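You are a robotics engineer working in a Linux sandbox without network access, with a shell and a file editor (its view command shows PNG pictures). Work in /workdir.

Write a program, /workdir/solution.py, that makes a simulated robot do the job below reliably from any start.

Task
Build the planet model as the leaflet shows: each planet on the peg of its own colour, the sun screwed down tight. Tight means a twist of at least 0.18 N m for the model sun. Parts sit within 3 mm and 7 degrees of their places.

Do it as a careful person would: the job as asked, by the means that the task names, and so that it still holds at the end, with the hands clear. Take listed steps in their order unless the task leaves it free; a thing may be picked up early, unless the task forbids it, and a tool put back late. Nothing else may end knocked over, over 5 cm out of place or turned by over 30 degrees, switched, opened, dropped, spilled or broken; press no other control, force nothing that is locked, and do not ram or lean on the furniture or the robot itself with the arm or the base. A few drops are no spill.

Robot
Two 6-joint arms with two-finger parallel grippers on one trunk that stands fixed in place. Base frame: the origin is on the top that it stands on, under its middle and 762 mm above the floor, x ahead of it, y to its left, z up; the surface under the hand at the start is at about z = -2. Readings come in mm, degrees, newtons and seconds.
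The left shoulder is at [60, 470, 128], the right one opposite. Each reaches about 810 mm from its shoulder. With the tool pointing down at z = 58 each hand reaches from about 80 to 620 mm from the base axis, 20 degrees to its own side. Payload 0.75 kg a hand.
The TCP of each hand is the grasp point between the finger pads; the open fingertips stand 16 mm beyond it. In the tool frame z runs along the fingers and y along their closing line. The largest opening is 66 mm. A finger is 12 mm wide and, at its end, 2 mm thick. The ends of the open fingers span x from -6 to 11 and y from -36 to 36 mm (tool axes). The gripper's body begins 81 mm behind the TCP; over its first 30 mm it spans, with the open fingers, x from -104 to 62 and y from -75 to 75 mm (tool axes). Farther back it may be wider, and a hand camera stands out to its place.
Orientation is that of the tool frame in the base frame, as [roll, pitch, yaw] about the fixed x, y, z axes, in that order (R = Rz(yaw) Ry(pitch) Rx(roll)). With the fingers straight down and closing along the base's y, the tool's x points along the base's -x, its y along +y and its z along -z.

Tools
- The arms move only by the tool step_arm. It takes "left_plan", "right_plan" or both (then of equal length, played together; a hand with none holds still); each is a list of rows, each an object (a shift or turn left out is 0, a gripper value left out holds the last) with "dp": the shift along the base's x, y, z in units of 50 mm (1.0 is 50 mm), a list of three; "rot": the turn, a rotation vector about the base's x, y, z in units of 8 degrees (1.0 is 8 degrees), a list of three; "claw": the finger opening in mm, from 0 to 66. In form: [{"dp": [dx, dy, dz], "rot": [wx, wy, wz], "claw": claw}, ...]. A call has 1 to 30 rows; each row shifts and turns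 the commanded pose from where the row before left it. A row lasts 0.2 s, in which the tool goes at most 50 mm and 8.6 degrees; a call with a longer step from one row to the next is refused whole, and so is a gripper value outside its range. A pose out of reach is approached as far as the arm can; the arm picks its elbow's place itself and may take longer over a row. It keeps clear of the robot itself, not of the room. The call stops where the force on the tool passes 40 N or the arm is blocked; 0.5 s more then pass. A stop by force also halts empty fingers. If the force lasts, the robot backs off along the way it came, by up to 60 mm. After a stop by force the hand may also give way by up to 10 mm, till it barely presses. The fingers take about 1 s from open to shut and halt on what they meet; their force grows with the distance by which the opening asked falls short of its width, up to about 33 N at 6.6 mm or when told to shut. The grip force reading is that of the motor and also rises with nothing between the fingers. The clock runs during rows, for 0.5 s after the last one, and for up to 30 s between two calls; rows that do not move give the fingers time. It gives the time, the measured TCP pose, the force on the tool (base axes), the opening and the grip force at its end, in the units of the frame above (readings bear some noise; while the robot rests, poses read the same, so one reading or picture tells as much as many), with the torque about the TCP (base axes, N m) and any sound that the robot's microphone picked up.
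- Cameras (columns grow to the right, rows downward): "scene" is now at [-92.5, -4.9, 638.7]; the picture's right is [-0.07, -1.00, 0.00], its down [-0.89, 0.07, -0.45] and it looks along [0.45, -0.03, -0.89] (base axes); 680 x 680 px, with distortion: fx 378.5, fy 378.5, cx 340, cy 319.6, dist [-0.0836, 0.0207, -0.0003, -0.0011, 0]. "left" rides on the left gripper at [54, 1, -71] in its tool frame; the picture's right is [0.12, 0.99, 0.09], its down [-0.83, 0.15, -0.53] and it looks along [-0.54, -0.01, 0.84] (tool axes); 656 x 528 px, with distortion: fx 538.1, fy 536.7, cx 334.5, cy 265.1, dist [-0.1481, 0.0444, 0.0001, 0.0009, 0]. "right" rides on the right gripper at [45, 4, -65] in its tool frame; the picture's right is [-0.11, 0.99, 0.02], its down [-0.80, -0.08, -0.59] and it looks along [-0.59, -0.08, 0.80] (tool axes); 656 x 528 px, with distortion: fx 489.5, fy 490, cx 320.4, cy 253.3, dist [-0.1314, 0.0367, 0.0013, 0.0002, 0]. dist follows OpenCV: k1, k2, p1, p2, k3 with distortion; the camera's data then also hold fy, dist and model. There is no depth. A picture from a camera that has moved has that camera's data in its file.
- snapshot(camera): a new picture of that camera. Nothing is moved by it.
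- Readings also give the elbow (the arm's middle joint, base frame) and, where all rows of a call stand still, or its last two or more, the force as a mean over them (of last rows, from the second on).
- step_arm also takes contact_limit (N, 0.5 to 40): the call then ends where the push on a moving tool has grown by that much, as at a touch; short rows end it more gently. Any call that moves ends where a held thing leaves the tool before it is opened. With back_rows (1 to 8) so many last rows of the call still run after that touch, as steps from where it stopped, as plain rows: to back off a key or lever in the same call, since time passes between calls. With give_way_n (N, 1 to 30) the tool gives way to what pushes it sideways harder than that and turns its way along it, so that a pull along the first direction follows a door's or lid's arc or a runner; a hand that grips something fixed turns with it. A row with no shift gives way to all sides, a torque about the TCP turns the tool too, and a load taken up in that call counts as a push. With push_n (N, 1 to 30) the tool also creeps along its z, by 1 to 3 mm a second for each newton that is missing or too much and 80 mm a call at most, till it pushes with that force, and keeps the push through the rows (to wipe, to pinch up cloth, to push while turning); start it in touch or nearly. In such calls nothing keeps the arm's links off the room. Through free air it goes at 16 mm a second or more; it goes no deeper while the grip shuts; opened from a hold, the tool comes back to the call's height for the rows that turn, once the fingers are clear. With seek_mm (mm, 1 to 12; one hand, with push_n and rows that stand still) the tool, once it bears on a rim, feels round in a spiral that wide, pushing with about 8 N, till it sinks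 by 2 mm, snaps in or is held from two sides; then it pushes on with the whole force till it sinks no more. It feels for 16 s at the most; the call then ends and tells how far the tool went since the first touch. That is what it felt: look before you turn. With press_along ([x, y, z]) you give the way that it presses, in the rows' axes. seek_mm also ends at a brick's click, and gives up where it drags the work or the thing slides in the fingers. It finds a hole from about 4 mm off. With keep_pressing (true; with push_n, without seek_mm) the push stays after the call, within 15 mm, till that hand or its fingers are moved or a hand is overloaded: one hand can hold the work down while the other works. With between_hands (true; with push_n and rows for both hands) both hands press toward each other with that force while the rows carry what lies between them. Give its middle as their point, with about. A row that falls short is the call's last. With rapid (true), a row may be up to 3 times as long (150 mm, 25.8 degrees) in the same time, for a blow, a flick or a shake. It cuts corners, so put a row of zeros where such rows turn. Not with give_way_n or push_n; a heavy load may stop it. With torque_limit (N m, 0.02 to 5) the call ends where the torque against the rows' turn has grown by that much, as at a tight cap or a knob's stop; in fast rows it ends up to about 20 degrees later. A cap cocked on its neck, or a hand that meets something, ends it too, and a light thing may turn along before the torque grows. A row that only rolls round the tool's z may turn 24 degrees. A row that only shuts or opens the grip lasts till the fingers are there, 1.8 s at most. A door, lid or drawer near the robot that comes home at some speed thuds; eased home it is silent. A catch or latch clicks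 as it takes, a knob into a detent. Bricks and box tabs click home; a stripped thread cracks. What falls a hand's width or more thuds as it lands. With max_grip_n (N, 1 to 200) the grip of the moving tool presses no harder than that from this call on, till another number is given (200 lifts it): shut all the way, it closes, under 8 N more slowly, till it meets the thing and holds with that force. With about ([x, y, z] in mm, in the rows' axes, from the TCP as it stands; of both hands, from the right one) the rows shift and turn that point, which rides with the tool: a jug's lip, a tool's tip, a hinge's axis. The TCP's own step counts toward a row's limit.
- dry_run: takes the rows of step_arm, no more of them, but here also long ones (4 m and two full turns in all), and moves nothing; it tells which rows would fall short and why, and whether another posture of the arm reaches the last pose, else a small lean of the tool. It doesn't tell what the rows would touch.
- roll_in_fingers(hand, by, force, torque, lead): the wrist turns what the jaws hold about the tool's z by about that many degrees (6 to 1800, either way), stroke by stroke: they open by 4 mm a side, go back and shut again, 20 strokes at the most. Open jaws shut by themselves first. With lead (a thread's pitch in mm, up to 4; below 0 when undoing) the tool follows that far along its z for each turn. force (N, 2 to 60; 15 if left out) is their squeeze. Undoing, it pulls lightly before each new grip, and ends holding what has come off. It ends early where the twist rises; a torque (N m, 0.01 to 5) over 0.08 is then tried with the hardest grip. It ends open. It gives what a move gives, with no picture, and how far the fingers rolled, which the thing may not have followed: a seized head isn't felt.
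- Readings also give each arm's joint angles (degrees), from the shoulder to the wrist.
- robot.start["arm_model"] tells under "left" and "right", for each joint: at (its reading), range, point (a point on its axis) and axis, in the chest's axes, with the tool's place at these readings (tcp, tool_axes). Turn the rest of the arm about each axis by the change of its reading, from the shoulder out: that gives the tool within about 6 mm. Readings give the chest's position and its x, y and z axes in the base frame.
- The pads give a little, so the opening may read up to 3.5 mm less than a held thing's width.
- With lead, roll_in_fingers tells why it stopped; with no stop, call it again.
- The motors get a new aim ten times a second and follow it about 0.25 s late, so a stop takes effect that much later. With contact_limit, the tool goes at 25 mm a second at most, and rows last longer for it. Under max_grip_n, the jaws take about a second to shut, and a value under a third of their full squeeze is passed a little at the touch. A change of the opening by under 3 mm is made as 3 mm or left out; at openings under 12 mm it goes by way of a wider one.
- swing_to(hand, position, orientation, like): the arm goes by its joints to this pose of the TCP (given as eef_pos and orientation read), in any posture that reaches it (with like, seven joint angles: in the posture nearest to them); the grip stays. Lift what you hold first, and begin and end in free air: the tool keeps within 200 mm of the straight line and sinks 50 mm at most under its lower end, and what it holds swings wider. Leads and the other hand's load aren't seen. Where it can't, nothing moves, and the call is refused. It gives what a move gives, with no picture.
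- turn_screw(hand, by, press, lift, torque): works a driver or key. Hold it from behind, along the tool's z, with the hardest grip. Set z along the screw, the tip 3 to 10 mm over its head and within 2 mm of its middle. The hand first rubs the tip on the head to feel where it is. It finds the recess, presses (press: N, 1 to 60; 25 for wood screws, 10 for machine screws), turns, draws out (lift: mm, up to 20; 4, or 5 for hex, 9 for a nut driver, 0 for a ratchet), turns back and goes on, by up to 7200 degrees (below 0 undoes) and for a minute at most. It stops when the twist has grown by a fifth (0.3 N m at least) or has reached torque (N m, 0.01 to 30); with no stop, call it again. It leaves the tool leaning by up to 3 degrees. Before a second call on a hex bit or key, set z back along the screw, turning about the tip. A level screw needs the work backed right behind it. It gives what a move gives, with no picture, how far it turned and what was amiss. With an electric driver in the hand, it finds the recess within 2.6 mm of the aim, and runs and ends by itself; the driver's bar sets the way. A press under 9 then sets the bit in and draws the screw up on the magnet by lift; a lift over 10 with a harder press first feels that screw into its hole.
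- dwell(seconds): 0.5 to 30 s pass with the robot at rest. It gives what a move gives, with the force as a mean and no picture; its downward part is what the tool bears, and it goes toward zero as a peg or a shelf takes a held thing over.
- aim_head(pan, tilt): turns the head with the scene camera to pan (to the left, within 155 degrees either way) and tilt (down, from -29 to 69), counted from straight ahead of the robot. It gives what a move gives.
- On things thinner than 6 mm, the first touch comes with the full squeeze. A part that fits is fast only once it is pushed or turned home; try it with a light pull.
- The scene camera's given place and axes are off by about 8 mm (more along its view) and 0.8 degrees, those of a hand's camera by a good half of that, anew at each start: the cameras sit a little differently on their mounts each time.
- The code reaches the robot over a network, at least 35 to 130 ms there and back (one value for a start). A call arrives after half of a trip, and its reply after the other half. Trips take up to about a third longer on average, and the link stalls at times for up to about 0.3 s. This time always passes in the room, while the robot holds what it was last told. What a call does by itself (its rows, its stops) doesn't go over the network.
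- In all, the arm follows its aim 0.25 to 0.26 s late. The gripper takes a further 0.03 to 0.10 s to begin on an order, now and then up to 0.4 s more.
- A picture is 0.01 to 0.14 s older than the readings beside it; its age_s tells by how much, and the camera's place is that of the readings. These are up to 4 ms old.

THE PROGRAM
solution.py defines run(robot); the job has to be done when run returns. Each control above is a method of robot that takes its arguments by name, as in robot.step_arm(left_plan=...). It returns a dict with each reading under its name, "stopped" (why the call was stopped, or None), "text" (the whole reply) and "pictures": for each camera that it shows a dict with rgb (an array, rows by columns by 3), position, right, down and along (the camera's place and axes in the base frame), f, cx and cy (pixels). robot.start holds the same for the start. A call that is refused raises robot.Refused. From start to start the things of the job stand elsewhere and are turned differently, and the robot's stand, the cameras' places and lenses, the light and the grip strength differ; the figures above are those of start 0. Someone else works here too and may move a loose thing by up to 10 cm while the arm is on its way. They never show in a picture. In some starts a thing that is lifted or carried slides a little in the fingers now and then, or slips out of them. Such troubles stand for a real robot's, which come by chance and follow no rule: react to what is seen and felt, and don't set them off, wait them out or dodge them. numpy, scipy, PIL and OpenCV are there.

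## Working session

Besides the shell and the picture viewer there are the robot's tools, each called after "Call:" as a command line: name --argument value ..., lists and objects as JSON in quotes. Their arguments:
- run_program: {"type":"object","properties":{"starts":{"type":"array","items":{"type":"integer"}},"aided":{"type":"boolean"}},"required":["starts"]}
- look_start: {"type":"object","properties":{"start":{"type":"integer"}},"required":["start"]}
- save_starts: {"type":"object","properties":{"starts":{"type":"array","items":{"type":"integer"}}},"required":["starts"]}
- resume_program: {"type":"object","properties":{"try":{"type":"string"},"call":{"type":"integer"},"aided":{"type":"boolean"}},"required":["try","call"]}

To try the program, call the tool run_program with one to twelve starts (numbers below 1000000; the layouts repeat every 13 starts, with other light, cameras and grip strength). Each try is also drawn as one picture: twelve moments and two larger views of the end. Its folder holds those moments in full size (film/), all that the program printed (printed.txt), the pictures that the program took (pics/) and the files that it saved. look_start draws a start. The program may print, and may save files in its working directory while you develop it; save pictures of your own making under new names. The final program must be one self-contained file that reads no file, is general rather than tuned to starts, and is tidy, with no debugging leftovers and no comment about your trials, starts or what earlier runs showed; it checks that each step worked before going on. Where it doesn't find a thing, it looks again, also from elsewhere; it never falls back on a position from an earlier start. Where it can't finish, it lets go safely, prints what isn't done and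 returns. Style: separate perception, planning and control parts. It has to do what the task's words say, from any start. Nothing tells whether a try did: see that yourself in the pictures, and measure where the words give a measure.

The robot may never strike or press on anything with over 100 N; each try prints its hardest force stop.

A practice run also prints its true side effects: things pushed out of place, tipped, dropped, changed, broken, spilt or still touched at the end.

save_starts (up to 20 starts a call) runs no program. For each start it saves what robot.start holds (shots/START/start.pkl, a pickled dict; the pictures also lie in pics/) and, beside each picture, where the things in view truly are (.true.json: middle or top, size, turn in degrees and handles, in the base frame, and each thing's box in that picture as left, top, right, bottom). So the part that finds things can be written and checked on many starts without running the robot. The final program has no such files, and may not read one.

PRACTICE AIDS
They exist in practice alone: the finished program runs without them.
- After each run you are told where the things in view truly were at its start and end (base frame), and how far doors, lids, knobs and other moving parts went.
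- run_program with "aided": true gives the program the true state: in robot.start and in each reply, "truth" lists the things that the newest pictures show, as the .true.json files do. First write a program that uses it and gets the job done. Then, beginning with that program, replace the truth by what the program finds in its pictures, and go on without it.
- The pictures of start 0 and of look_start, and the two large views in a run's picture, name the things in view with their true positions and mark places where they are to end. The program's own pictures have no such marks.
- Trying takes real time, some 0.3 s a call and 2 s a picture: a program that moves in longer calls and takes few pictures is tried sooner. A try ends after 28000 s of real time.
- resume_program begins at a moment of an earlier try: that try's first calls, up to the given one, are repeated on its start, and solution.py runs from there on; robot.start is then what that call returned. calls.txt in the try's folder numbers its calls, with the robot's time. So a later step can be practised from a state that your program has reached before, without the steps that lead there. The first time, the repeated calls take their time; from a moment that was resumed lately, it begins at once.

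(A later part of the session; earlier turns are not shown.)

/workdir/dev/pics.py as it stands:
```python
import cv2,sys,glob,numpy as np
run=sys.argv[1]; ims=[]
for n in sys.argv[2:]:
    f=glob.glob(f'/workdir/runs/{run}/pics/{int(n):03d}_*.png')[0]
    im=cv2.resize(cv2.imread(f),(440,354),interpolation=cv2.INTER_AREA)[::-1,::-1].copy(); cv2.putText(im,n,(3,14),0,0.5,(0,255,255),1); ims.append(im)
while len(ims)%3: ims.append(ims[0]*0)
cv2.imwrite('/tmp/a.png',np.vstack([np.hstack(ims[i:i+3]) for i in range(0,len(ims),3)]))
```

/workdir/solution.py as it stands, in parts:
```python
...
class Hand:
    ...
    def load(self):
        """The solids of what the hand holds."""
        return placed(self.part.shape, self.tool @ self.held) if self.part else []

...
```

View /workdir/runs/032_start205/film.png

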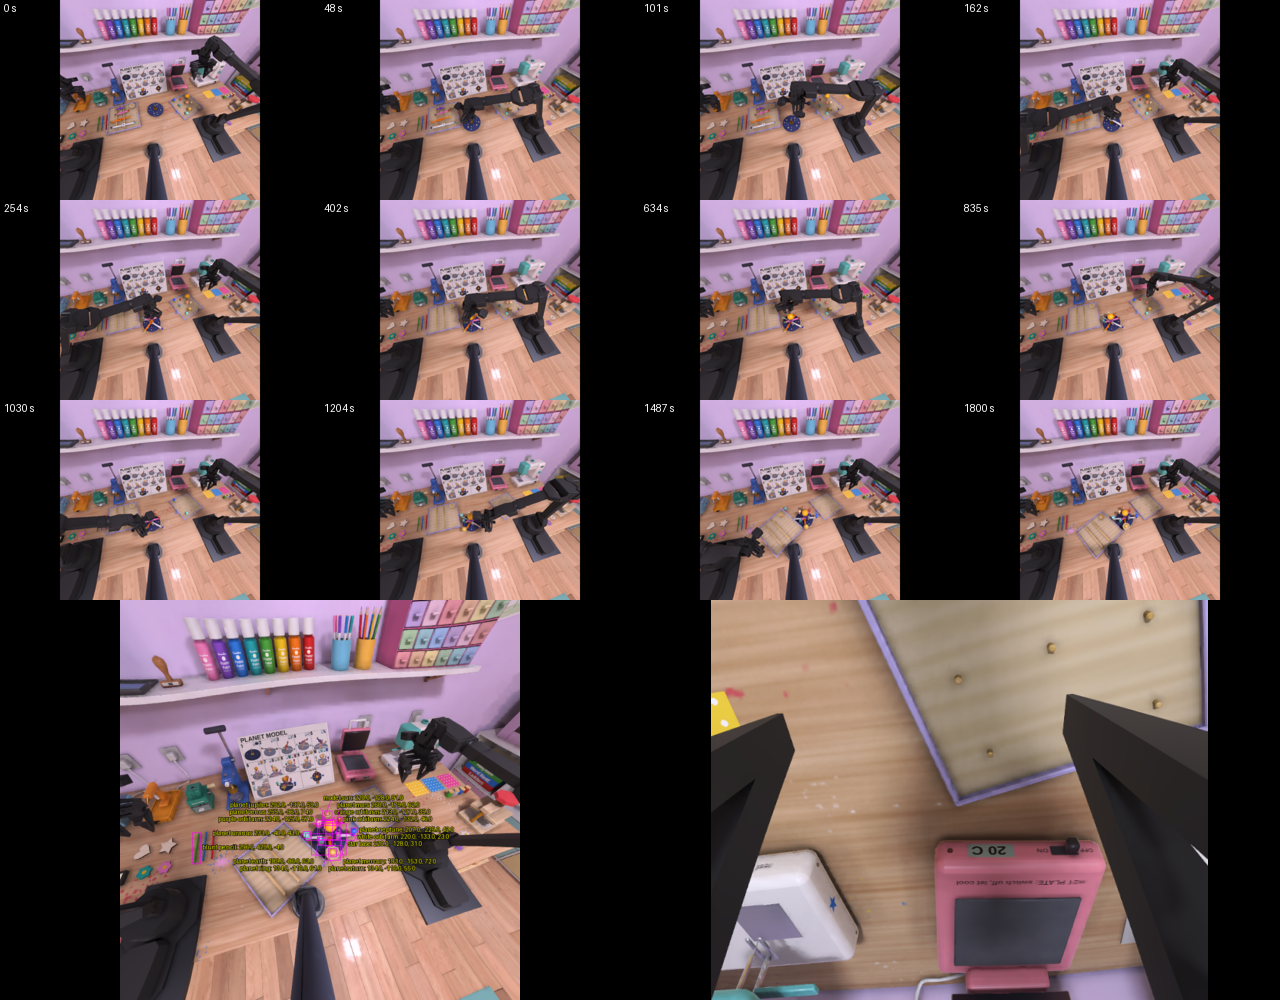

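```bash
cd /workdir; cp solution.py dev/release_032.py; python - <<'E'
import json,glob
for f in sorted(glob.glob('/workdir/runs/032_start205/pics/*_left.json'),key=lambda f:int(f.split('/')[-1].split('_')[0])):
    n=int(f.split('/')[-1].split('_')[0]); p=json.load(open(f))
    if n>330: print(n,[int(x) for x in p['position']],end='; ')
E
```

```text
411 [191, 60, 266]; 613 [94, 171, 199]; 615 [107, 133, 157]; 622 [123, 92, 144]; 624 [122, 98, 135]; 626 [120, 93, 127]; 636 [120, 94, 133]; 643 [120, 93, 126]; 655 [121, 92, 113]; 660 [113, 112, 158]; 760 [435, 152, 186]; 762 [434, 150, 127]; 768 [430, 140, 125]; 774 [187, 59, 274]; 777 [183, 114, 303]; 779 [126, 52, 302]; 781 [266, 98, 304]; 783 [237, 84, 296]; 785 [62, 23, 303]; 795 [258, 132, 302]; 797 [215, 66, 303]; 799 [345, 135, 304]; 810 [240, 128, 301]; 812 [189, 60, 304]; 814 [324, 126, 303]; 816 [238, 84, 297]; 818 [186, 114, 303]; 820 [349, 195, 223]; 822 [317, 209, 282]; 824 [63, 24, 304]; 826 [287, 202, 163]; 830 [182, 5, 242]; 832 [258, 134, 304]; 834 [212, 63, 304]; 836 [343, 135, 304]; 838 [232, 186, 301]; 849 [247, 124, 303]; 851 [200, 56, 304]; 853 [332, 122, 302]; 855 [237, 85, 296]; 857 [185, 116, 303]; 859 [209, 176, 171]; 861 [252, 122, 119]; 867 [260, 94, 117]; 889 [-48, 296, 144]; 891 [-19, 282, 86]; 897 [3, 262, 89]; 899 [118, -49, 153]; 901 [116, -50, 145]; 911 [117, -49, 122]; 916 [112, -20, 177]; 918 [181, 3, 242]; 920 [278, 32, 267]; 922 [83, -19, 265]; 924 [271, 67, 226]; 926 [128, 19, 227]; 937 [382, 26, 174]; 939 [373, 22, 129]; 945 [178, 4, 239]; 956 [349, 19, 182]; 958 [350, 15, 138]; 964 [351, 10, 129]; 966 [138, -29, 98]; 968 [140, -29, 92]; 977 [140, -29, 89]; 984 [139, -28, 90]; 993 [139, -28, 86]; 1000 [140, -28, 89]; 1012 [140, -29, 89]; 1022 [141, -29, 87]; 1032 [138, -28, 71]; 1037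 [139, -30, 118]; 1039 [183, 4, 243]; 1041 [277, 32, 265]; 1043 [84, -19, 266]; 
```

```bash
cd /workdir && python dev/pics.py 032_start205 768 777 781 810 820 826 838 859 861 867 889 937; ls runs/032_start205/pics | grep png | sort -n | awk -F_ '$1>780 && $1<895 {printf "%s%s ", $1, substr($2,1,1)}'
```

```text
781l 783l 785l 788r 792r 795l 797l 799l 802r 807r 810l 812l 814l 816l 818l 820l 822l 824l 826l 830l 832l 834l 836l 838l 842r 846r 849l 851l 853l 855l 857l 859l 861l 867l 872r 874r 876r 889l 891l 
```

View /tmp/a.png

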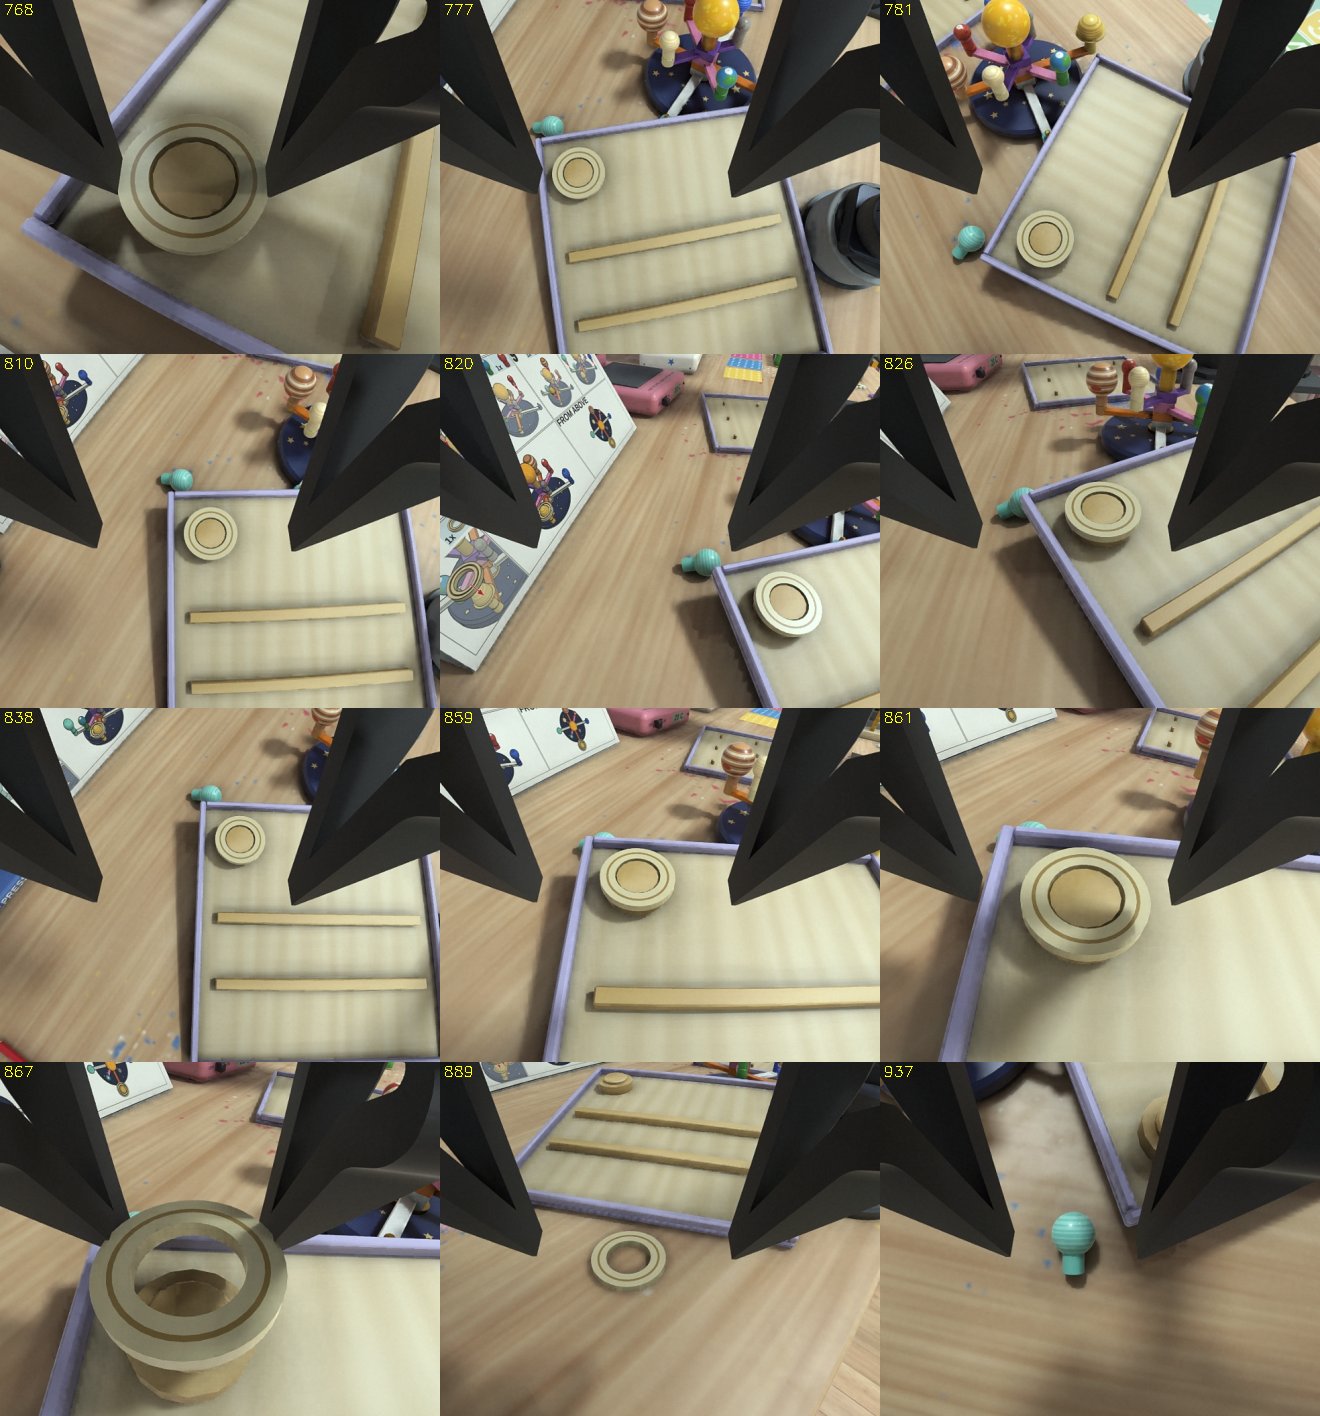

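```bash
cd /workdir; md5sum solution.py dev/release_032.py; wc -l dev/src/*.py; ls; ls dev
```

```text
85866951a77a7e1fe1c293a92636df3d  solution.py
85866951a77a7e1fe1c293a92636df3d  dev/release_032.py
   181 dev/src/a_head.py
   286 dev/src/b_kit.py
   370 dev/src/c_view.py
   266 dev/src/c_wfind.py
   215 dev/src/c_xbench.py
   334 dev/src/d_plan.py
   198 dev/src/e_hand.py
   629 dev/src/f_job.py
  2479 total
__pycache__
dev
pics
runs
shots
solution.py
start0
ba.py
calls.py
cmd.py
cols.pkl
crop.py
d.sh
dims.py
e1.py
e2.py
e3.py
e4.py
e5.py
e6.py
ed.py
fits.py
harness.py
j1.py
k1.py
kin.py
lag.py
lag2.py
ld.py
mk.sh
mont.py
pics.py
play.py
play2.py
r.sh
release.py
release_032.py
replay.py
s.sh
simnudge.py
small.py
src
src_014
src_020
src_022
src_028
src_032
src_old
t_arm.py
t_arm2.py
t_arm3.py
t_col.py
t_find.py
t_find2.py
t_flip.py
tmpkit.py
vis.py
x_drop.py
x_dropf.py
x_flip.py
x_lost.py
xlib.py
```

```bash
cd /workdir; cat dev/src/f_job.py
```

```text
class Crew:
    """The two hands; only one of them at a time leaves its own side of the bench."""

    def __init__(self, robot, bench):
        self.robot, self.bench = robot, bench
        self.hands = self.left, self.right = Hand(robot, 'left'), Hand(robot, 'right')
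        self.out = list(self.hands)

    @property
    def holder(self):
        return next((hand for hand in self.hands if hand.part), None)

    @property
    def free(self):
        """The empty hands, first the one that is out."""
        return sorted((hand for hand in self.hands if not hand.part), key=lambda hand: hand not in self.out)

    def park(self, but=None):
        for hand in [hand for hand in self.out if hand is not but]:
            tool = pose([280, 0.96 * hand.chain.shoulder[1], 230], tool_rot(0))
            hand.follow(route(hand, hand.joints_for(tool), self.bench))
            self.out.remove(hand)

    def go(self, hand, tool, claw=None):
        self.park(but=hand)
        self.out = [hand]
        hand.follow(route(hand, hand.joints_for(tool), self.bench), claw)

    def view_of(self, hand, target, heading=0, pitch=-12, roll=0, distance=320):
        """A hand's picture of the target, or None if it can't get there."""
        tool = aimed_at(hand, target, heading, pitch, roll, distance, self.bench)
        if tool is None:
            return None
        q = lifted_clear(hand, hand.joints_for(tool), self.bench.solids(), self.bench.table + 100, 25)
        self.go(hand, hand.calibration.tool(q), None if hand.part else 66)
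        return hand.look()

    def overviews(self):
        """Pictures from the head, turned further and further round, with both hands out of the way."""
        self.park()
        yield View(self.robot.snapshot(camera='scene')['pictures']['scene'])
        for pan, tilt in ((0, 55), (-25, 60), (25, 60)):
            self.robot.aim_head(pan=pan, tilt=tilt)
            yield View(self.robot.snapshot(camera='scene')['pictures']['scene'])


class Scout:
    """Moves the cameras to find things."""

    # Heading, pitch, roll and distance of the views that calibrate a hand.
    STAR_VIEWS = ((0, 5, 0, 300), (-65, 0, 0, 240), (-30, -15, 0, 230), (0, 0, 20, 250),
                  (65, 0, 0, 240), (30, -15, 0, 230), (0, 0, -20, 250), (0, 20, 0, 300))

    def __init__(self, crew):
        self.crew, self.bench = crew, crew.bench

    def get_bearings(self):
        """Finds the base and the trays roughly."""
        guesses = {'left': Tray(pose([320, 200, 0]), 248, 34), 'right': Tray(pose([320, -360, 0]), 234, 95)}
        for view in self.crew.overviews():
            trays = {side: spot_tray([view], guess, 140, 36, 21) for side, guess in guesses.items()}
            base = spot_base(view, self.bench.table)
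            if base is not None and all(trays.values()):
                self.bench.base, self.bench.trays = pose(base, rot_z(-np.pi / 2)), trays
                return
        raise Trouble('the base and the two trays are not all in sight')

    def _glance_at_base(self):
        for view in self.crew.overviews():
            base = spot_base(view, self.bench.table)
            if base is not None:
                self.bench.base = pose(base, self.bench.base[:3, :3])
                return
        raise Trouble('the base is not in sight')

    def calibrate(self, hand, scale_spread):
        """Calibrates a hand on the base's stars and gives the views that it took."""
        bench, sightings, views, blind = self.bench, [], [], 0
        for manner in self.STAR_VIEWS * 4:
            view = self.crew.view_of(hand, bench.base[:3, 3] + 10 * UP, *manner)
            found = view and locate_by_stars(view, bench.kit, bench.base, (50, 1))
            blind = 0 if found else blind + 1
            if not found:
                if blind % 3 == 0:
                    self._glance_at_base()
                continue
            if np.linalg.norm((found[0] - bench.base)[:2, 3]) > 30:
                sightings, views = [], []
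            bench.base = levelled(found[0])
            sightings.append((hand.q, inverse(view.camera) @ found[0]))
            views.append(view)
            if len(sightings) < len(self.STAR_VIEWS):
                continue
            calibration, base, factor, misses = fit_calibration(hand.calibration, sightings, scale_spread)
            dbg('calib', hand.side, misses, show(base), factor * bench.kit.scale, np.degrees(calibration.values[:10]))
            if misses.max() < 1.1:
                hand.calibration, bench.base, bench.kit = calibration, base, Kit(factor * bench.kit.scale)
                for view, (q, _) in zip(views, sightings):
                    view.camera = calibration.camera(q)
                return views
            worst = 0 if misses.argmax() < 3 else misses.argmax()
            del sightings[worst], views[worst]
        raise Trouble(f'the {hand.side} hand could not be calibrated')

    def measure_tray(self, side, views):
        guess = self.bench.trays[side]
        guess.place[2, 3] = self.bench.table
        self.bench.trays[side] = spot_tray(views, guess, 45, 4, 21) or guess
        dbg('tray', side, show(self.bench.trays[side].place), self.bench.trays[side].length, 'was', show(guess.place))

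    def find_model(self):
        """Finds the model anew, first where it was and then round about."""
        bench = self.bench
        for hand in self.crew.free:
            for aside, heading in zip([0, 0, 0, *90 * round_about(4)], itertools.cycle((0, 50, -50))):
                view = self.crew.view_of(hand, bench.base[:3, 3] + [aside.real, aside.imag, 0], heading, -12, 0, 300)
                if view and bench.find_model(view):
                    dbg('found model', show(bench.base), truth('base'))
                    return
            if not bench.mounted:
                self._glance_at_base()
        raise Trouble('the model cannot be made out')

    def _spot(self, view, kind, decoys=()):
        parts = [part for part in self.bench.kit.parts.values()
                 if part.kind == kind and part.name not in self.bench.mounted]
        found = SPOTTERS[kind](view, parts, self.bench.table, self.bench.solids() + list(decoys))
        dbg(*[note('spot ' + n, view, self.bench.kit.parts[n].shape, f, pose()) or '' for n, f in found.items()])
        return {name: fit for name, fit in found.items() if fit.pose[0, 3] < FAR_EDGE}

    def survey(self, hand, kinds):
        """Finds the tray on a hand's side and the parts of these kinds in it."""
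        bench, views, seen = self.bench, [], []
        place = bench.trays[hand.side].place
        away = place[:3, 3] - hand.chain.shoulder
        heading = np.degrees(yaw_of(place) - np.arctan2(away[1], away[0]))
        wanted = {part.name for part in bench.kit.parts.values() if part.kind in kinds}
        for offset in ((20, 30, 15), (20, -30, 15), (-40, 0, 15), (70, 0, 15)):
            view = self.crew.view_of(hand, carry(place, offset), heading)
            if view is None:
                continue
            views.append(view)
            for kind in {bench.kit.parts[name].kind for name in wanted}:
                seen += self._spot(view, kind).items()
            wanted -= {name for name, fit in seen if fit.support > 0.5}
            if len(views) > 1 and not wanted:
                break
        self.measure_tray(hand.side, views)
        for name, fit in sorted(seen, key=lambda item: -item[1].support):
            if bench.trays[hand.side].holds(fit.pose[:3, 3]):
                bench.loose.setdefault(name, fit.pose)

    def search(self, part, near):
        """Looks for a part: on its seat if it was last seen there, then further and further from that place."""
        bench = self.bench
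        if np.linalg.norm((near - bench.seat_of(part)[:3, 3])[:2]) < 30 and self.look_at_seat(part):
            return
        near = np.array([min(near[0], FAR_EDGE - 50), near[1], bench.table + 15])
        spots = sorted(grid((30, FAR_EDGE - 50, 4), (-500, 340, 8), (near[2], near[2], 1)),
                       key=lambda spot: np.linalg.norm(spot - near))
        decoys = []
        for spot, heading in zip([near] * 3 + spots, itertools.cycle((0, 55, -55))):
            hand = self.crew.left if spot[1] > (80 if part.kind == 'globe' else -100) else self.crew.right
            view = self.crew.view_of(hand, spot, heading)
            found = self._spot(view, part.kind, decoys) if view else {}
            fit = found.pop(part.name, None)
            bench.loose.update({name: other.pose for name, other in found.items() if other.support > 0.55})
            if fit and part.kind == 'globe':
                decoys += placed(part.shape[:1], fit.pose)
                fit = self._examine(hand, part, fit.pose[:3, 3])
            if fit:
                bench.loose[part.name] = fit.pose
                dbg('found', part.name, show(fit.pose), truth(part.name))
                return
        raise Trouble(f'the {part.name} is nowhere to be seen')

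    def look_at_seat(self, part):
        """Whether a part is seen on its seat or on the way down to it."""
        for heading in (-40, 40):
            view = self.crew.view_of(self.crew.free[0], self.bench.seat_of(part)[:3, 3], heading, 5, 0, 230)
            if view and self.bench.track_model(view, [], 8) and self.bench.find_on_seat(view, part):
                return True
        return False

    def _examine(self, hand, part, centre):
        """The fit of a globe from near views, or None if there is no such globe."""
        sightings = []
        for heading, pitch in ((-60, -5), (60, -5), (0, -25), (0, 15)):
            view = self.crew.view_of(hand, centre, heading, pitch, 0, 200)
            fit = view and self._spot(view, 'globe').get(part.name)
            if fit and np.linalg.norm(fit.pose[:3, 3] - centre) < 40:
                sightings.append((view, fit.pose[:3, 3]))
            if len(sightings) == 2:
                break
        if not sightings:
            return None
        fit = lie_of(part, sightings, self.bench.solids())
        note('lie ' + part.name, sightings[-1][0], part.shape, fit, pose(), tilt_of(fit.pose))
        return fit if fit.holds(0.58) else None

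    def strays(self):
        """The mounted planets and ring that are not seen on their seats."""
        bench = self.bench
        self.find_model()
        fits = {name: [] for name in bench.mounted if bench.kit.parts[name].carrier != 'base'}
        for heading in (-55, 55):
            view = self.crew.view_of(self.crew.free[0], bench.base[:3, 3] + 60 * UP, heading, -5, 0, 290)
            if view and bench.track_model(view, [], 10):
                for name in fits:
                    fits[name].append(bench.fit_on_seat(view, bench.kit.parts[name]))
        return [name for name, seen in fits.items()
                if any(fit.count > 60 for fit in seen) and not any(fit.holds(0.4) for fit in seen)]


class Fitter:
    """Takes parts and puts them in their places."""

    STROKE = 160.0          # how far the last joint turns to either side, in degrees
    TIGHT = 0.3             # N m; 0.18 at least is asked for

    def __init__(self, crew, scout):
        self.crew, self.scout, self.bench = crew, scout, crew.bench

    def _close_on(self, hand, part, grip):
        """Comes down to a grip from above and shuts the fingers on the part."""
        pads = np.array([3.0, 0, 10])
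        hand.slide(drawn_up(grip, 20), drawn_up(grip, 8), step=12)
        try:
            for height in (3, 0):
                hand.bring(pads, carry(drawn_up(grip, height), pads))
        except Trouble:
            self.bench.snags += snags_under(hand.tool, hand.opening)
            raise
        self._shut(hand, part)

    @staticmethod
    def _shut(hand, part):
        hand.set_fingers(0)
        dbg('gripped', hand.opening, part.width)
        if not part.least_width - 2.5 < hand.opening < part.width + 0.8:
            hand.set_fingers(opening_for(part))
            raise Trouble(f'the fingers did not get hold of the {part.name}')

    def _let_go(self, hand, rise):
        """Eases off, opens the fingers and rises clear of the part."""
        part = hand.part
        self.bench.loose[part.name] = hand.tool @ hand.held
        if hand.pressing > 1:
            hand.nudge((hand.pressing - 1) * UP)
        hand.part = None
        hand.set_fingers(part.width + 9)
        hand.slide(drawn_up(hand.tool, rise), step=10)

    def move_base(self):
        """Sets the base down where both hands can work on it."""
        bench, hand, part = self.bench, self.crew.right, self.bench.kit.parts['base']
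        site = building_site(self.crew.hands, bench)
        transfer = plan_transfer(hand, part, [Goal(site, True)], bench)
        dbg('site', show(site), transfer.cost)
        if transfer.hand is None:
            raise Trouble('the base is out of reach')
        held = inverse(transfer.grip) @ bench.base
        self.crew.go(hand, stand_off(hand, raised(transfer.grip, 35), 30, bench), 30)
        if not bench.track_model(hand.look(), [], 7):
            raise Trouble('the base is not where it was')
        hand.slide(raised(bench.base @ inverse(held), 45))
        self._close_on(hand, part, bench.base @ inverse(held))
        hand.slide(raised(hand.tool, 20), step=5, free=False)
        hand.slide(raised(transfer.release, 20), step=12, free=False)
        hand.slide(transfer.release, step=5, free=False)
        bench.base = site
        hand.set_fingers(30)
        hand.slide(raised(transfer.release, 60))
        self.scout.find_model()
        miss = twist_between(site, bench.base)
        if np.linalg.norm(miss[:2]) > 12 or abs(miss[5]) > 0.2 or tilt_of(bench.base) > 2.5:
            raise Trouble('the base did not come to rest where it should')

    def _goals(self, hand, part):
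        seats = [] if part.kind == 'bar' else [Goal(self.bench.seat_of(part), True)]
        return seats + resting_places(hand, part, self.bench)

    def take(self, part):
        """Picks up a loose part and gives the hand that holds it."""
        bench = self.bench
        if part.kind == 'arm' and tilt_of(bench.loose[part.name]) > 50:
            part = part.by_bar()
        transfer = min((plan_transfer(hand, part, self._goals(hand, part), bench)
                        for hand in self.crew.hands), key=lambda transfer: transfer.cost)
        if transfer.cost > 90:
            raise Trouble(f'there is no way to get at the {part.name}')
        hand, held = transfer.hand, inverse(transfer.grip) @ bench.loose[part.name]
        dbg('plan', hand.side, round(transfer.cost, 1), transfer.goal.penalty, manner(transfer.grip), manner(transfer.release))
        bench.mishaps.append(transfer.grip)
        self.crew.go(hand, stand_off(hand, transfer.grip, 85, bench), opening_for(part))
        self._track(hand, part, 18)
        hand.slide(stand_off(hand, bench.loose[part.name] @ inverse(held), 30 + part.foot / 2, bench))
        rim_before = self._track(hand, part, 5)
        self._close_on(hand, part, bench.loose[part.name] @ inverse(held))
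        grip = hand.tool
        self._lift(hand, part, held)
        view = hand.look()
        if rim_before > 0.7 and bench.track_tray(view, hand.side, hand.load, 5) < 0.4:
            hand.slide(raised(grip, 2), step=5, free=False)
            self._let_go(hand, 30)
            raise Trouble(f'the tray came along with the {part.name}')
        bench.mishaps.pop()
        self._check_grip(hand, view)
        return hand

    def _track(self, hand, part, reach):
        """Corrects the poses of a loose part and of the tray, and gives how well the tray's rim shows."""
        view = hand.look()
        if not self.bench.track_loose(view, part, reach):
            raise Trouble(f'the {part.name} is not as it was')
        return self.bench.track_tray(view, hand.side, [], reach)

    def _lift(self, hand, part, planned):
        """Lifts the part that the fingers have centred and shut on, and off its peg if it sits on that."""
        off_seat = self.bench.off_seat(part)[:3, 3]
        threaded = np.linalg.norm(off_seat[:2]) < 6
        hand.part, hand.held = part, squared(part, inverse(hand.tool) @ self.bench.loose.pop(part.name))
        hand.held[1, 3] = squared(part, planned)[1, 3]
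        hand.slide(raised(hand.tool, max(30, threaded * (part.travel - off_seat[2] + 8))), step=8, free=not threaded)

    @staticmethod
    def _check_grip(hand, view):
        fit = fit_in_fingers(view, hand.part, hand.held)
        if hand.opening < 0.6 * hand.part.least_width or not fit.holds(0.45):
            raise Trouble(f'the {hand.part.name} cannot be made out between the fingers')
        hand.held = inverse(hand.tool) @ fit.pose

    def deliver(self, hand):
        """Puts what a hand holds on its seat, or sets it down for a better grip."""
        bench, part = self.bench, hand.part
        options = [(*release_for(hand, part, hand.held, goal, bench), goal) for goal in self._goals(hand, part)]
        cost, release, goal = min(options, key=lambda option: option[0])
        dbg('deliver', round(cost, 1), goal.penalty, manner(release))
        if not np.isfinite(cost):
            raise Trouble(f'the {part.name} cannot be brought to its place as it is held')
        if not goal.final:
            self._set_down(hand, release)
            return
        bench.mishaps.append(release)
        self._thread(hand, release)
        self._let_go(hand, part.travel + 10)
        hand.slide(stand_off(hand, hand.tool, 25, bench))
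        view = hand.look()
        bench.track_model(view, [], 6)
        if not (bench.find_on_seat(view, part) or self.scout.look_at_seat(part)):
            raise Trouble(f'the {part.name} is not seen on its seat')
        dbg('RESULT', part.name, show(bench.off_seat(part)), truth(part.name), truth('base'))

    def lay_aside(self):
        """Sets whatever is held down on the free table."""
        hand = self.crew.holder
        if hand:
            options = [release_for(hand, hand.part, hand.held, goal, self.bench)
                       for goal in resting_places(hand, hand.part, self.bench)]
            self._set_down(hand, min(options, key=lambda option: option[0])[1])

    def _set_down(self, hand, release):
        part = hand.part
        self.crew.go(hand, raised(release, 30))
        hand.slide(raised(release, 10), step=8)
        for way in (8, 4, 4):
            if hand.lower(way, firmness=8):
                break
        self._let_go(hand, 45)
        if part.kind == 'bar':
            self.scout.search(self.bench.kit.parts[part.name], self.bench.loose.pop(part.name)[:3, 3])

    def _sight(self, hand, reach):
        """Measures the held part and its seat in one picture; gives the seat, or None if the model doesn't show."""
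        view = hand.look()
        self._check_grip(hand, view)
        if self.bench.track_model(view, hand.load, reach):
            return self.bench.track_seat(view, hand.part, hand.load)
        return None

    def _thread(self, hand, release):
        """Slides the held part onto its carrier as far as it goes."""
        part, aim = hand.part, Aim()
        self.crew.go(hand, vantage(hand, release, self.bench))
        self.bench.level_base()
        seat = self._sight(hand, 8)
        if seat is None:
            raise Trouble('the model is not where it was')
        for _ in range(10):
            spin = 0 if part.kind == 'arm' else yaw_of(inverse(seat) @ release @ hand.held)
            above = seat @ pose(part.travel * UP, rot_z(spin)) @ inverse(hand.held)
            if np.linalg.norm(twist_between(release, above)[3:5]) > np.radians(12):
                raise Trouble(f'the {part.name} has swung between the fingers')
            hand.slide(raised(above, 14), raised(above, 6), step=8)
            seat = next(T for T in (self._sight(hand, 3), seat) if T is not None)
            hover = carry(seat, (part.travel - part.foot) * UP + aim.best())
            hand.bring(hand.mouth, hover + 2.5 * UP)
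            for _ in range(4):
                if hand.bring(hand.mouth, hover) < 0.45:
                    break
            dbg('hover', self._off_seat(hand, seat), 'aim', aim.best())
            tried = self._off_seat(hand, seat)
            if self._sink(hand, seat):
                return
            aim.missed(tried)
            hand.nudge((hand.pressing + part.travel - self._off_seat(hand, seat)[2] + 4) * UP, point=hand.mouth)
        raise Trouble(f'the {part.name} does not go on')

    @staticmethod
    def _off_seat(hand, seat):
        """How far the underside of the held part is from its place."""
        return carry(inverse(seat) @ hand.tool, hand.mouth) + hand.part.foot * UP

    def _sink(self, hand, seat):
        """Lowers the held part, with a wiggle if it sticks on the way; False if it has not found its peg."""
        part = hand.part

        def height():
            return self._off_seat(hand, seat)[2]

        borne = hand.lower(2.5, hand.mouth) or hand.lower(height() - part.thread, hand.mouth)
        dbg('lowered', self._off_seat(hand, seat), 'of', part.travel, borne)
        if not borne or height() > part.travel - 5.5:
            return False
        for _ in range(2):
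            if height() > part.thread + 1.8:
                ring = 2.2 * np.r_[0, round_about(6), 1, 0]
                hand.nudge(*np.diff(np.c_[ring.real, ring.imag, 0 * ring.real], axis=0), point=hand.mouth)
                hand.lower(height() - part.thread, hand.mouth)
                dbg('wiggled', self._off_seat(hand, seat), hand.pressing)
        view = hand.look()
        fit = fit_in_fingers(view, part, hand.held)
        in_sight, _, _ = visible_outline(view, part.shape, hand.tool @ hand.held, self.bench.solids())
        if fit.holds(0.65, 70) and len(in_sight) >= 70:
            hand.held = inverse(hand.tool) @ fit.pose
        dbg('checked', self._off_seat(hand, seat), tilt_of(hand.tool @ hand.held))
        return height() < part.travel - 5 and np.linalg.norm(self._off_seat(hand, seat)[:2]) < 5

    def _sight_ball(self, hand, part):
        view, at = hand.look(), self.bench.loose[part.name]
        start = best_twist(view, part.shape[:1], at, level_shifts(view, at, 14))
        fit = fit_shape(view, part.shape[:1], start, trust(4, 1), first_reach=12.0)
        note('ball', view, part.shape[:1], fit, at, fit.pose[:3, 3] - self.bench.seat_of(part)[:3, 3], truth('sun'), truth('base'))
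        if not fit.holds():
            raise Trouble(f'the {part.name} has left its stud')
        self.bench.loose[part.name] = fit.pose
        return fit.pose[:3, 3]

    def screw(self, part):
        """Screws the sun, which stands on its stud, down tight; a push from above keeps the base from turning."""
        hand, middle = self.crew.free[0], np.array([0.0, 0.0, -2.0])

        def grip(centre):
            away = centre - hand.chain.shoulder
            rot = tool_rot(np.degrees(np.arctan2(away[1], away[0])) + self.STROKE)
            return pose(centre - rot @ middle, rot)

        self.crew.go(hand, raised(grip(self.bench.loose[part.name][:3, 3]), 45), 66)
        centre = self._sight_ball(hand, part)
        self._close_on(hand, part, grip(centre))
        for _ in range(12):
            dbg('before', hand.roll_angle, hand.twist, force(hand), show(hand.tool))
            snug = not hand.roll(self.STROKE - hand.roll_angle, 11.1, torque_limit=0.12, push_n=6)
            dbg('after', hand.roll_angle, hand.twist, force(hand), show(hand.tool))
            tight = snug and self._tighten(hand)
            hand.set_fingers(66)
            dbg('opened', hand.roll_angle, hand.twist, force(hand), show(hand.tool))
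            if tight:
                break
            hand.roll(-self.STROKE - hand.roll_angle)
            centre = np.r_[centre[:2], self._sight_ball(hand, part)[2]]
            hand.slide(raised(grip(centre), 8), grip(centre), step=8)
            hand.bring(middle, centre)
            self._shut(hand, part)
        else:
            raise Trouble('the sun does not come tight')
        self._sight_ball(hand, part)
        hand.slide(raised(hand.tool, 55))

    def _tighten(self, hand):
        """Turns the sun in small steps under a growing push; False if the wrist's end comes before it is tight."""
        twists = [0.0, 0.0]
        while hand.roll_angle < self.STROKE + 10:
            hand.roll(3, push_n=min(max(len(twists), 8), 20))
            twists.append(hand.twist)
            dbg('tighten', hand.roll_angle, hand.twist, force(hand), show(hand.tool))
            if np.mean(twists[-3:]) > self.TIGHT:
                print(f'The sun is tight at {hand.twist:.2f} N m.')
                return True
        return False


class Job:
    """Goes through the leaflet's steps and deals with what goes wrong."""

    TRIES = 12

    def __init__(self, robot):
        self.bench = Bench()
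        self.crew = Crew(robot, self.bench)
        self.scout = Scout(self.crew)
        self.fitter = Fitter(self.crew, self.scout)
        self.last_seen = {}

    def prepare(self):
        """Calibrates both hands into one frame, brings the base near and finds the parts."""
        bench, crew, scout = self.bench, self.crew, self.scout
        scout.get_bearings()
        views = scout.calibrate(crew.right, 0.03)
        bench.table = bench.base[2, 3]
        scout.measure_tray('left', views)
        self._persist(self.fitter.move_base)
        scout.survey(crew.right, ['globe'])
        scout.find_model()
        by_right = levelled(bench.base)
        scout.calibrate(crew.left, 0.004)
        if np.linalg.norm((by_right - bench.base)[:3, 3]) > 20:
            by_left = bench.base
            crew.view_of(crew.right, by_left[:3, 3])
            scout.find_model()
            by_right, bench.base = levelled(bench.base), by_left
        by_right[2, 3] = bench.table
        crew.left.calibration.frame, bench.base = by_right @ inverse(bench.base), by_right
        scout.survey(crew.left, ['arm', 'ring'])

    def _lose(self, name):
        """Forgets where a part is, so that it will be searched for."""
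        self.last_seen[name] = self.bench.pose_of(name)[:3, 3]
        self.bench.loose.pop(name, None)
        self.bench.mounted.pop(name, None)

    def _withdraw(self, hand):
        """Sees whether a hand still holds its part and draws it back from the work."""
        if hand.part:
            hand.set_fingers(0)
            if hand.opening < 3.5:
                self.last_seen[hand.part.name], hand.part = hand.tool[:3, 3], None
        if not hand.part:
            hand.set_fingers(hand.opening + 8)
        top = retreat(hand, self.bench)
        if top is not None:
            hand.slide(top, free=False)

    def _recover(self, trouble, tries=3):
        """Draws the working hand back and finds the model again."""
        print(f'Trying again: {trouble}.')
        dbg('TROUBLE', trouble)
        try:
            for hand in self.crew.out:
                self._withdraw(hand)
            self.scout.find_model()
        except Trouble as further:
            if tries == 1:
                raise
            self._recover(further, tries - 1)

    def _persist(self, step):
        """Does a step, and anew if it goes wrong."""
        for _ in range(3):
            try:
                return step()
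            except Trouble as trouble:
                self._recover(trouble)
        return step()

    def mount(self, name):
        """Mounts one part; gives up after some tries and then leaves the hands empty."""
        bench, crew, part = self.bench, self.crew, self.bench.kit.parts[name]
        tray = bench.trays['right' if part.kind == 'globe' else 'left']
        for tries in range(self.TRIES):
            try:
                if tries % 3 == 0:
                    self.fitter.lay_aside()
                if not crew.holder and name not in bench.loose:
                    self.scout.search(part, self.last_seen.get(name, tray.place[:3, 3]))
                if not bench.is_on_seat(part):
                    self.fitter.deliver(crew.holder or self.fitter.take(part))
                if bench.is_on_seat(part):
                    self._secure(part)
                    return
            except Trouble as trouble:
                if name in bench.loose:
                    self._lose(name)
                self._recover(trouble)
        self._persist(self.fitter.lay_aside)

    def _secure(self, part):
        if part.thread:
            self.fitter.screw(part)
        self.bench.book(part)
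        if part.thread:
            self.scout.find_model()

    def build(self):
        for _ in range(3):
            for name in self.to_do():
                if self.bench.kit.parts[name].carrier in ('base', *self.bench.mounted):
                    self.mount(name)
                if self.bench.kit.parts[name].carrier == 'base' and name not in self.bench.mounted:
                    return
            strays = self.scout.strays()
            for name in reversed(list(self.bench.mounted)):
                if {name, self.bench.kit.parts[name].carrier} & set(strays):
                    self._lose(name)
            if not self.to_do():
                return

    def to_do(self):
        return [name for name in LEAFLET_ORDER if name not in self.bench.mounted]

    def finish(self):
        self._persist(self.fitter.lay_aside)
        self._persist(self.crew.park)


def run(robot):
    job = Job(robot)
    try:
        job.prepare()
        job.build()
    except Trouble as trouble:
        print(f'Giving up: {trouble}.')
    try:
        job.finish()
    except Trouble as trouble:
        print(f'The hands are not clear: {trouble}.')
    print(f'Not done: {", ".join(job.to_do())}.' if job.to_do() else 'The planet model is built.')
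```

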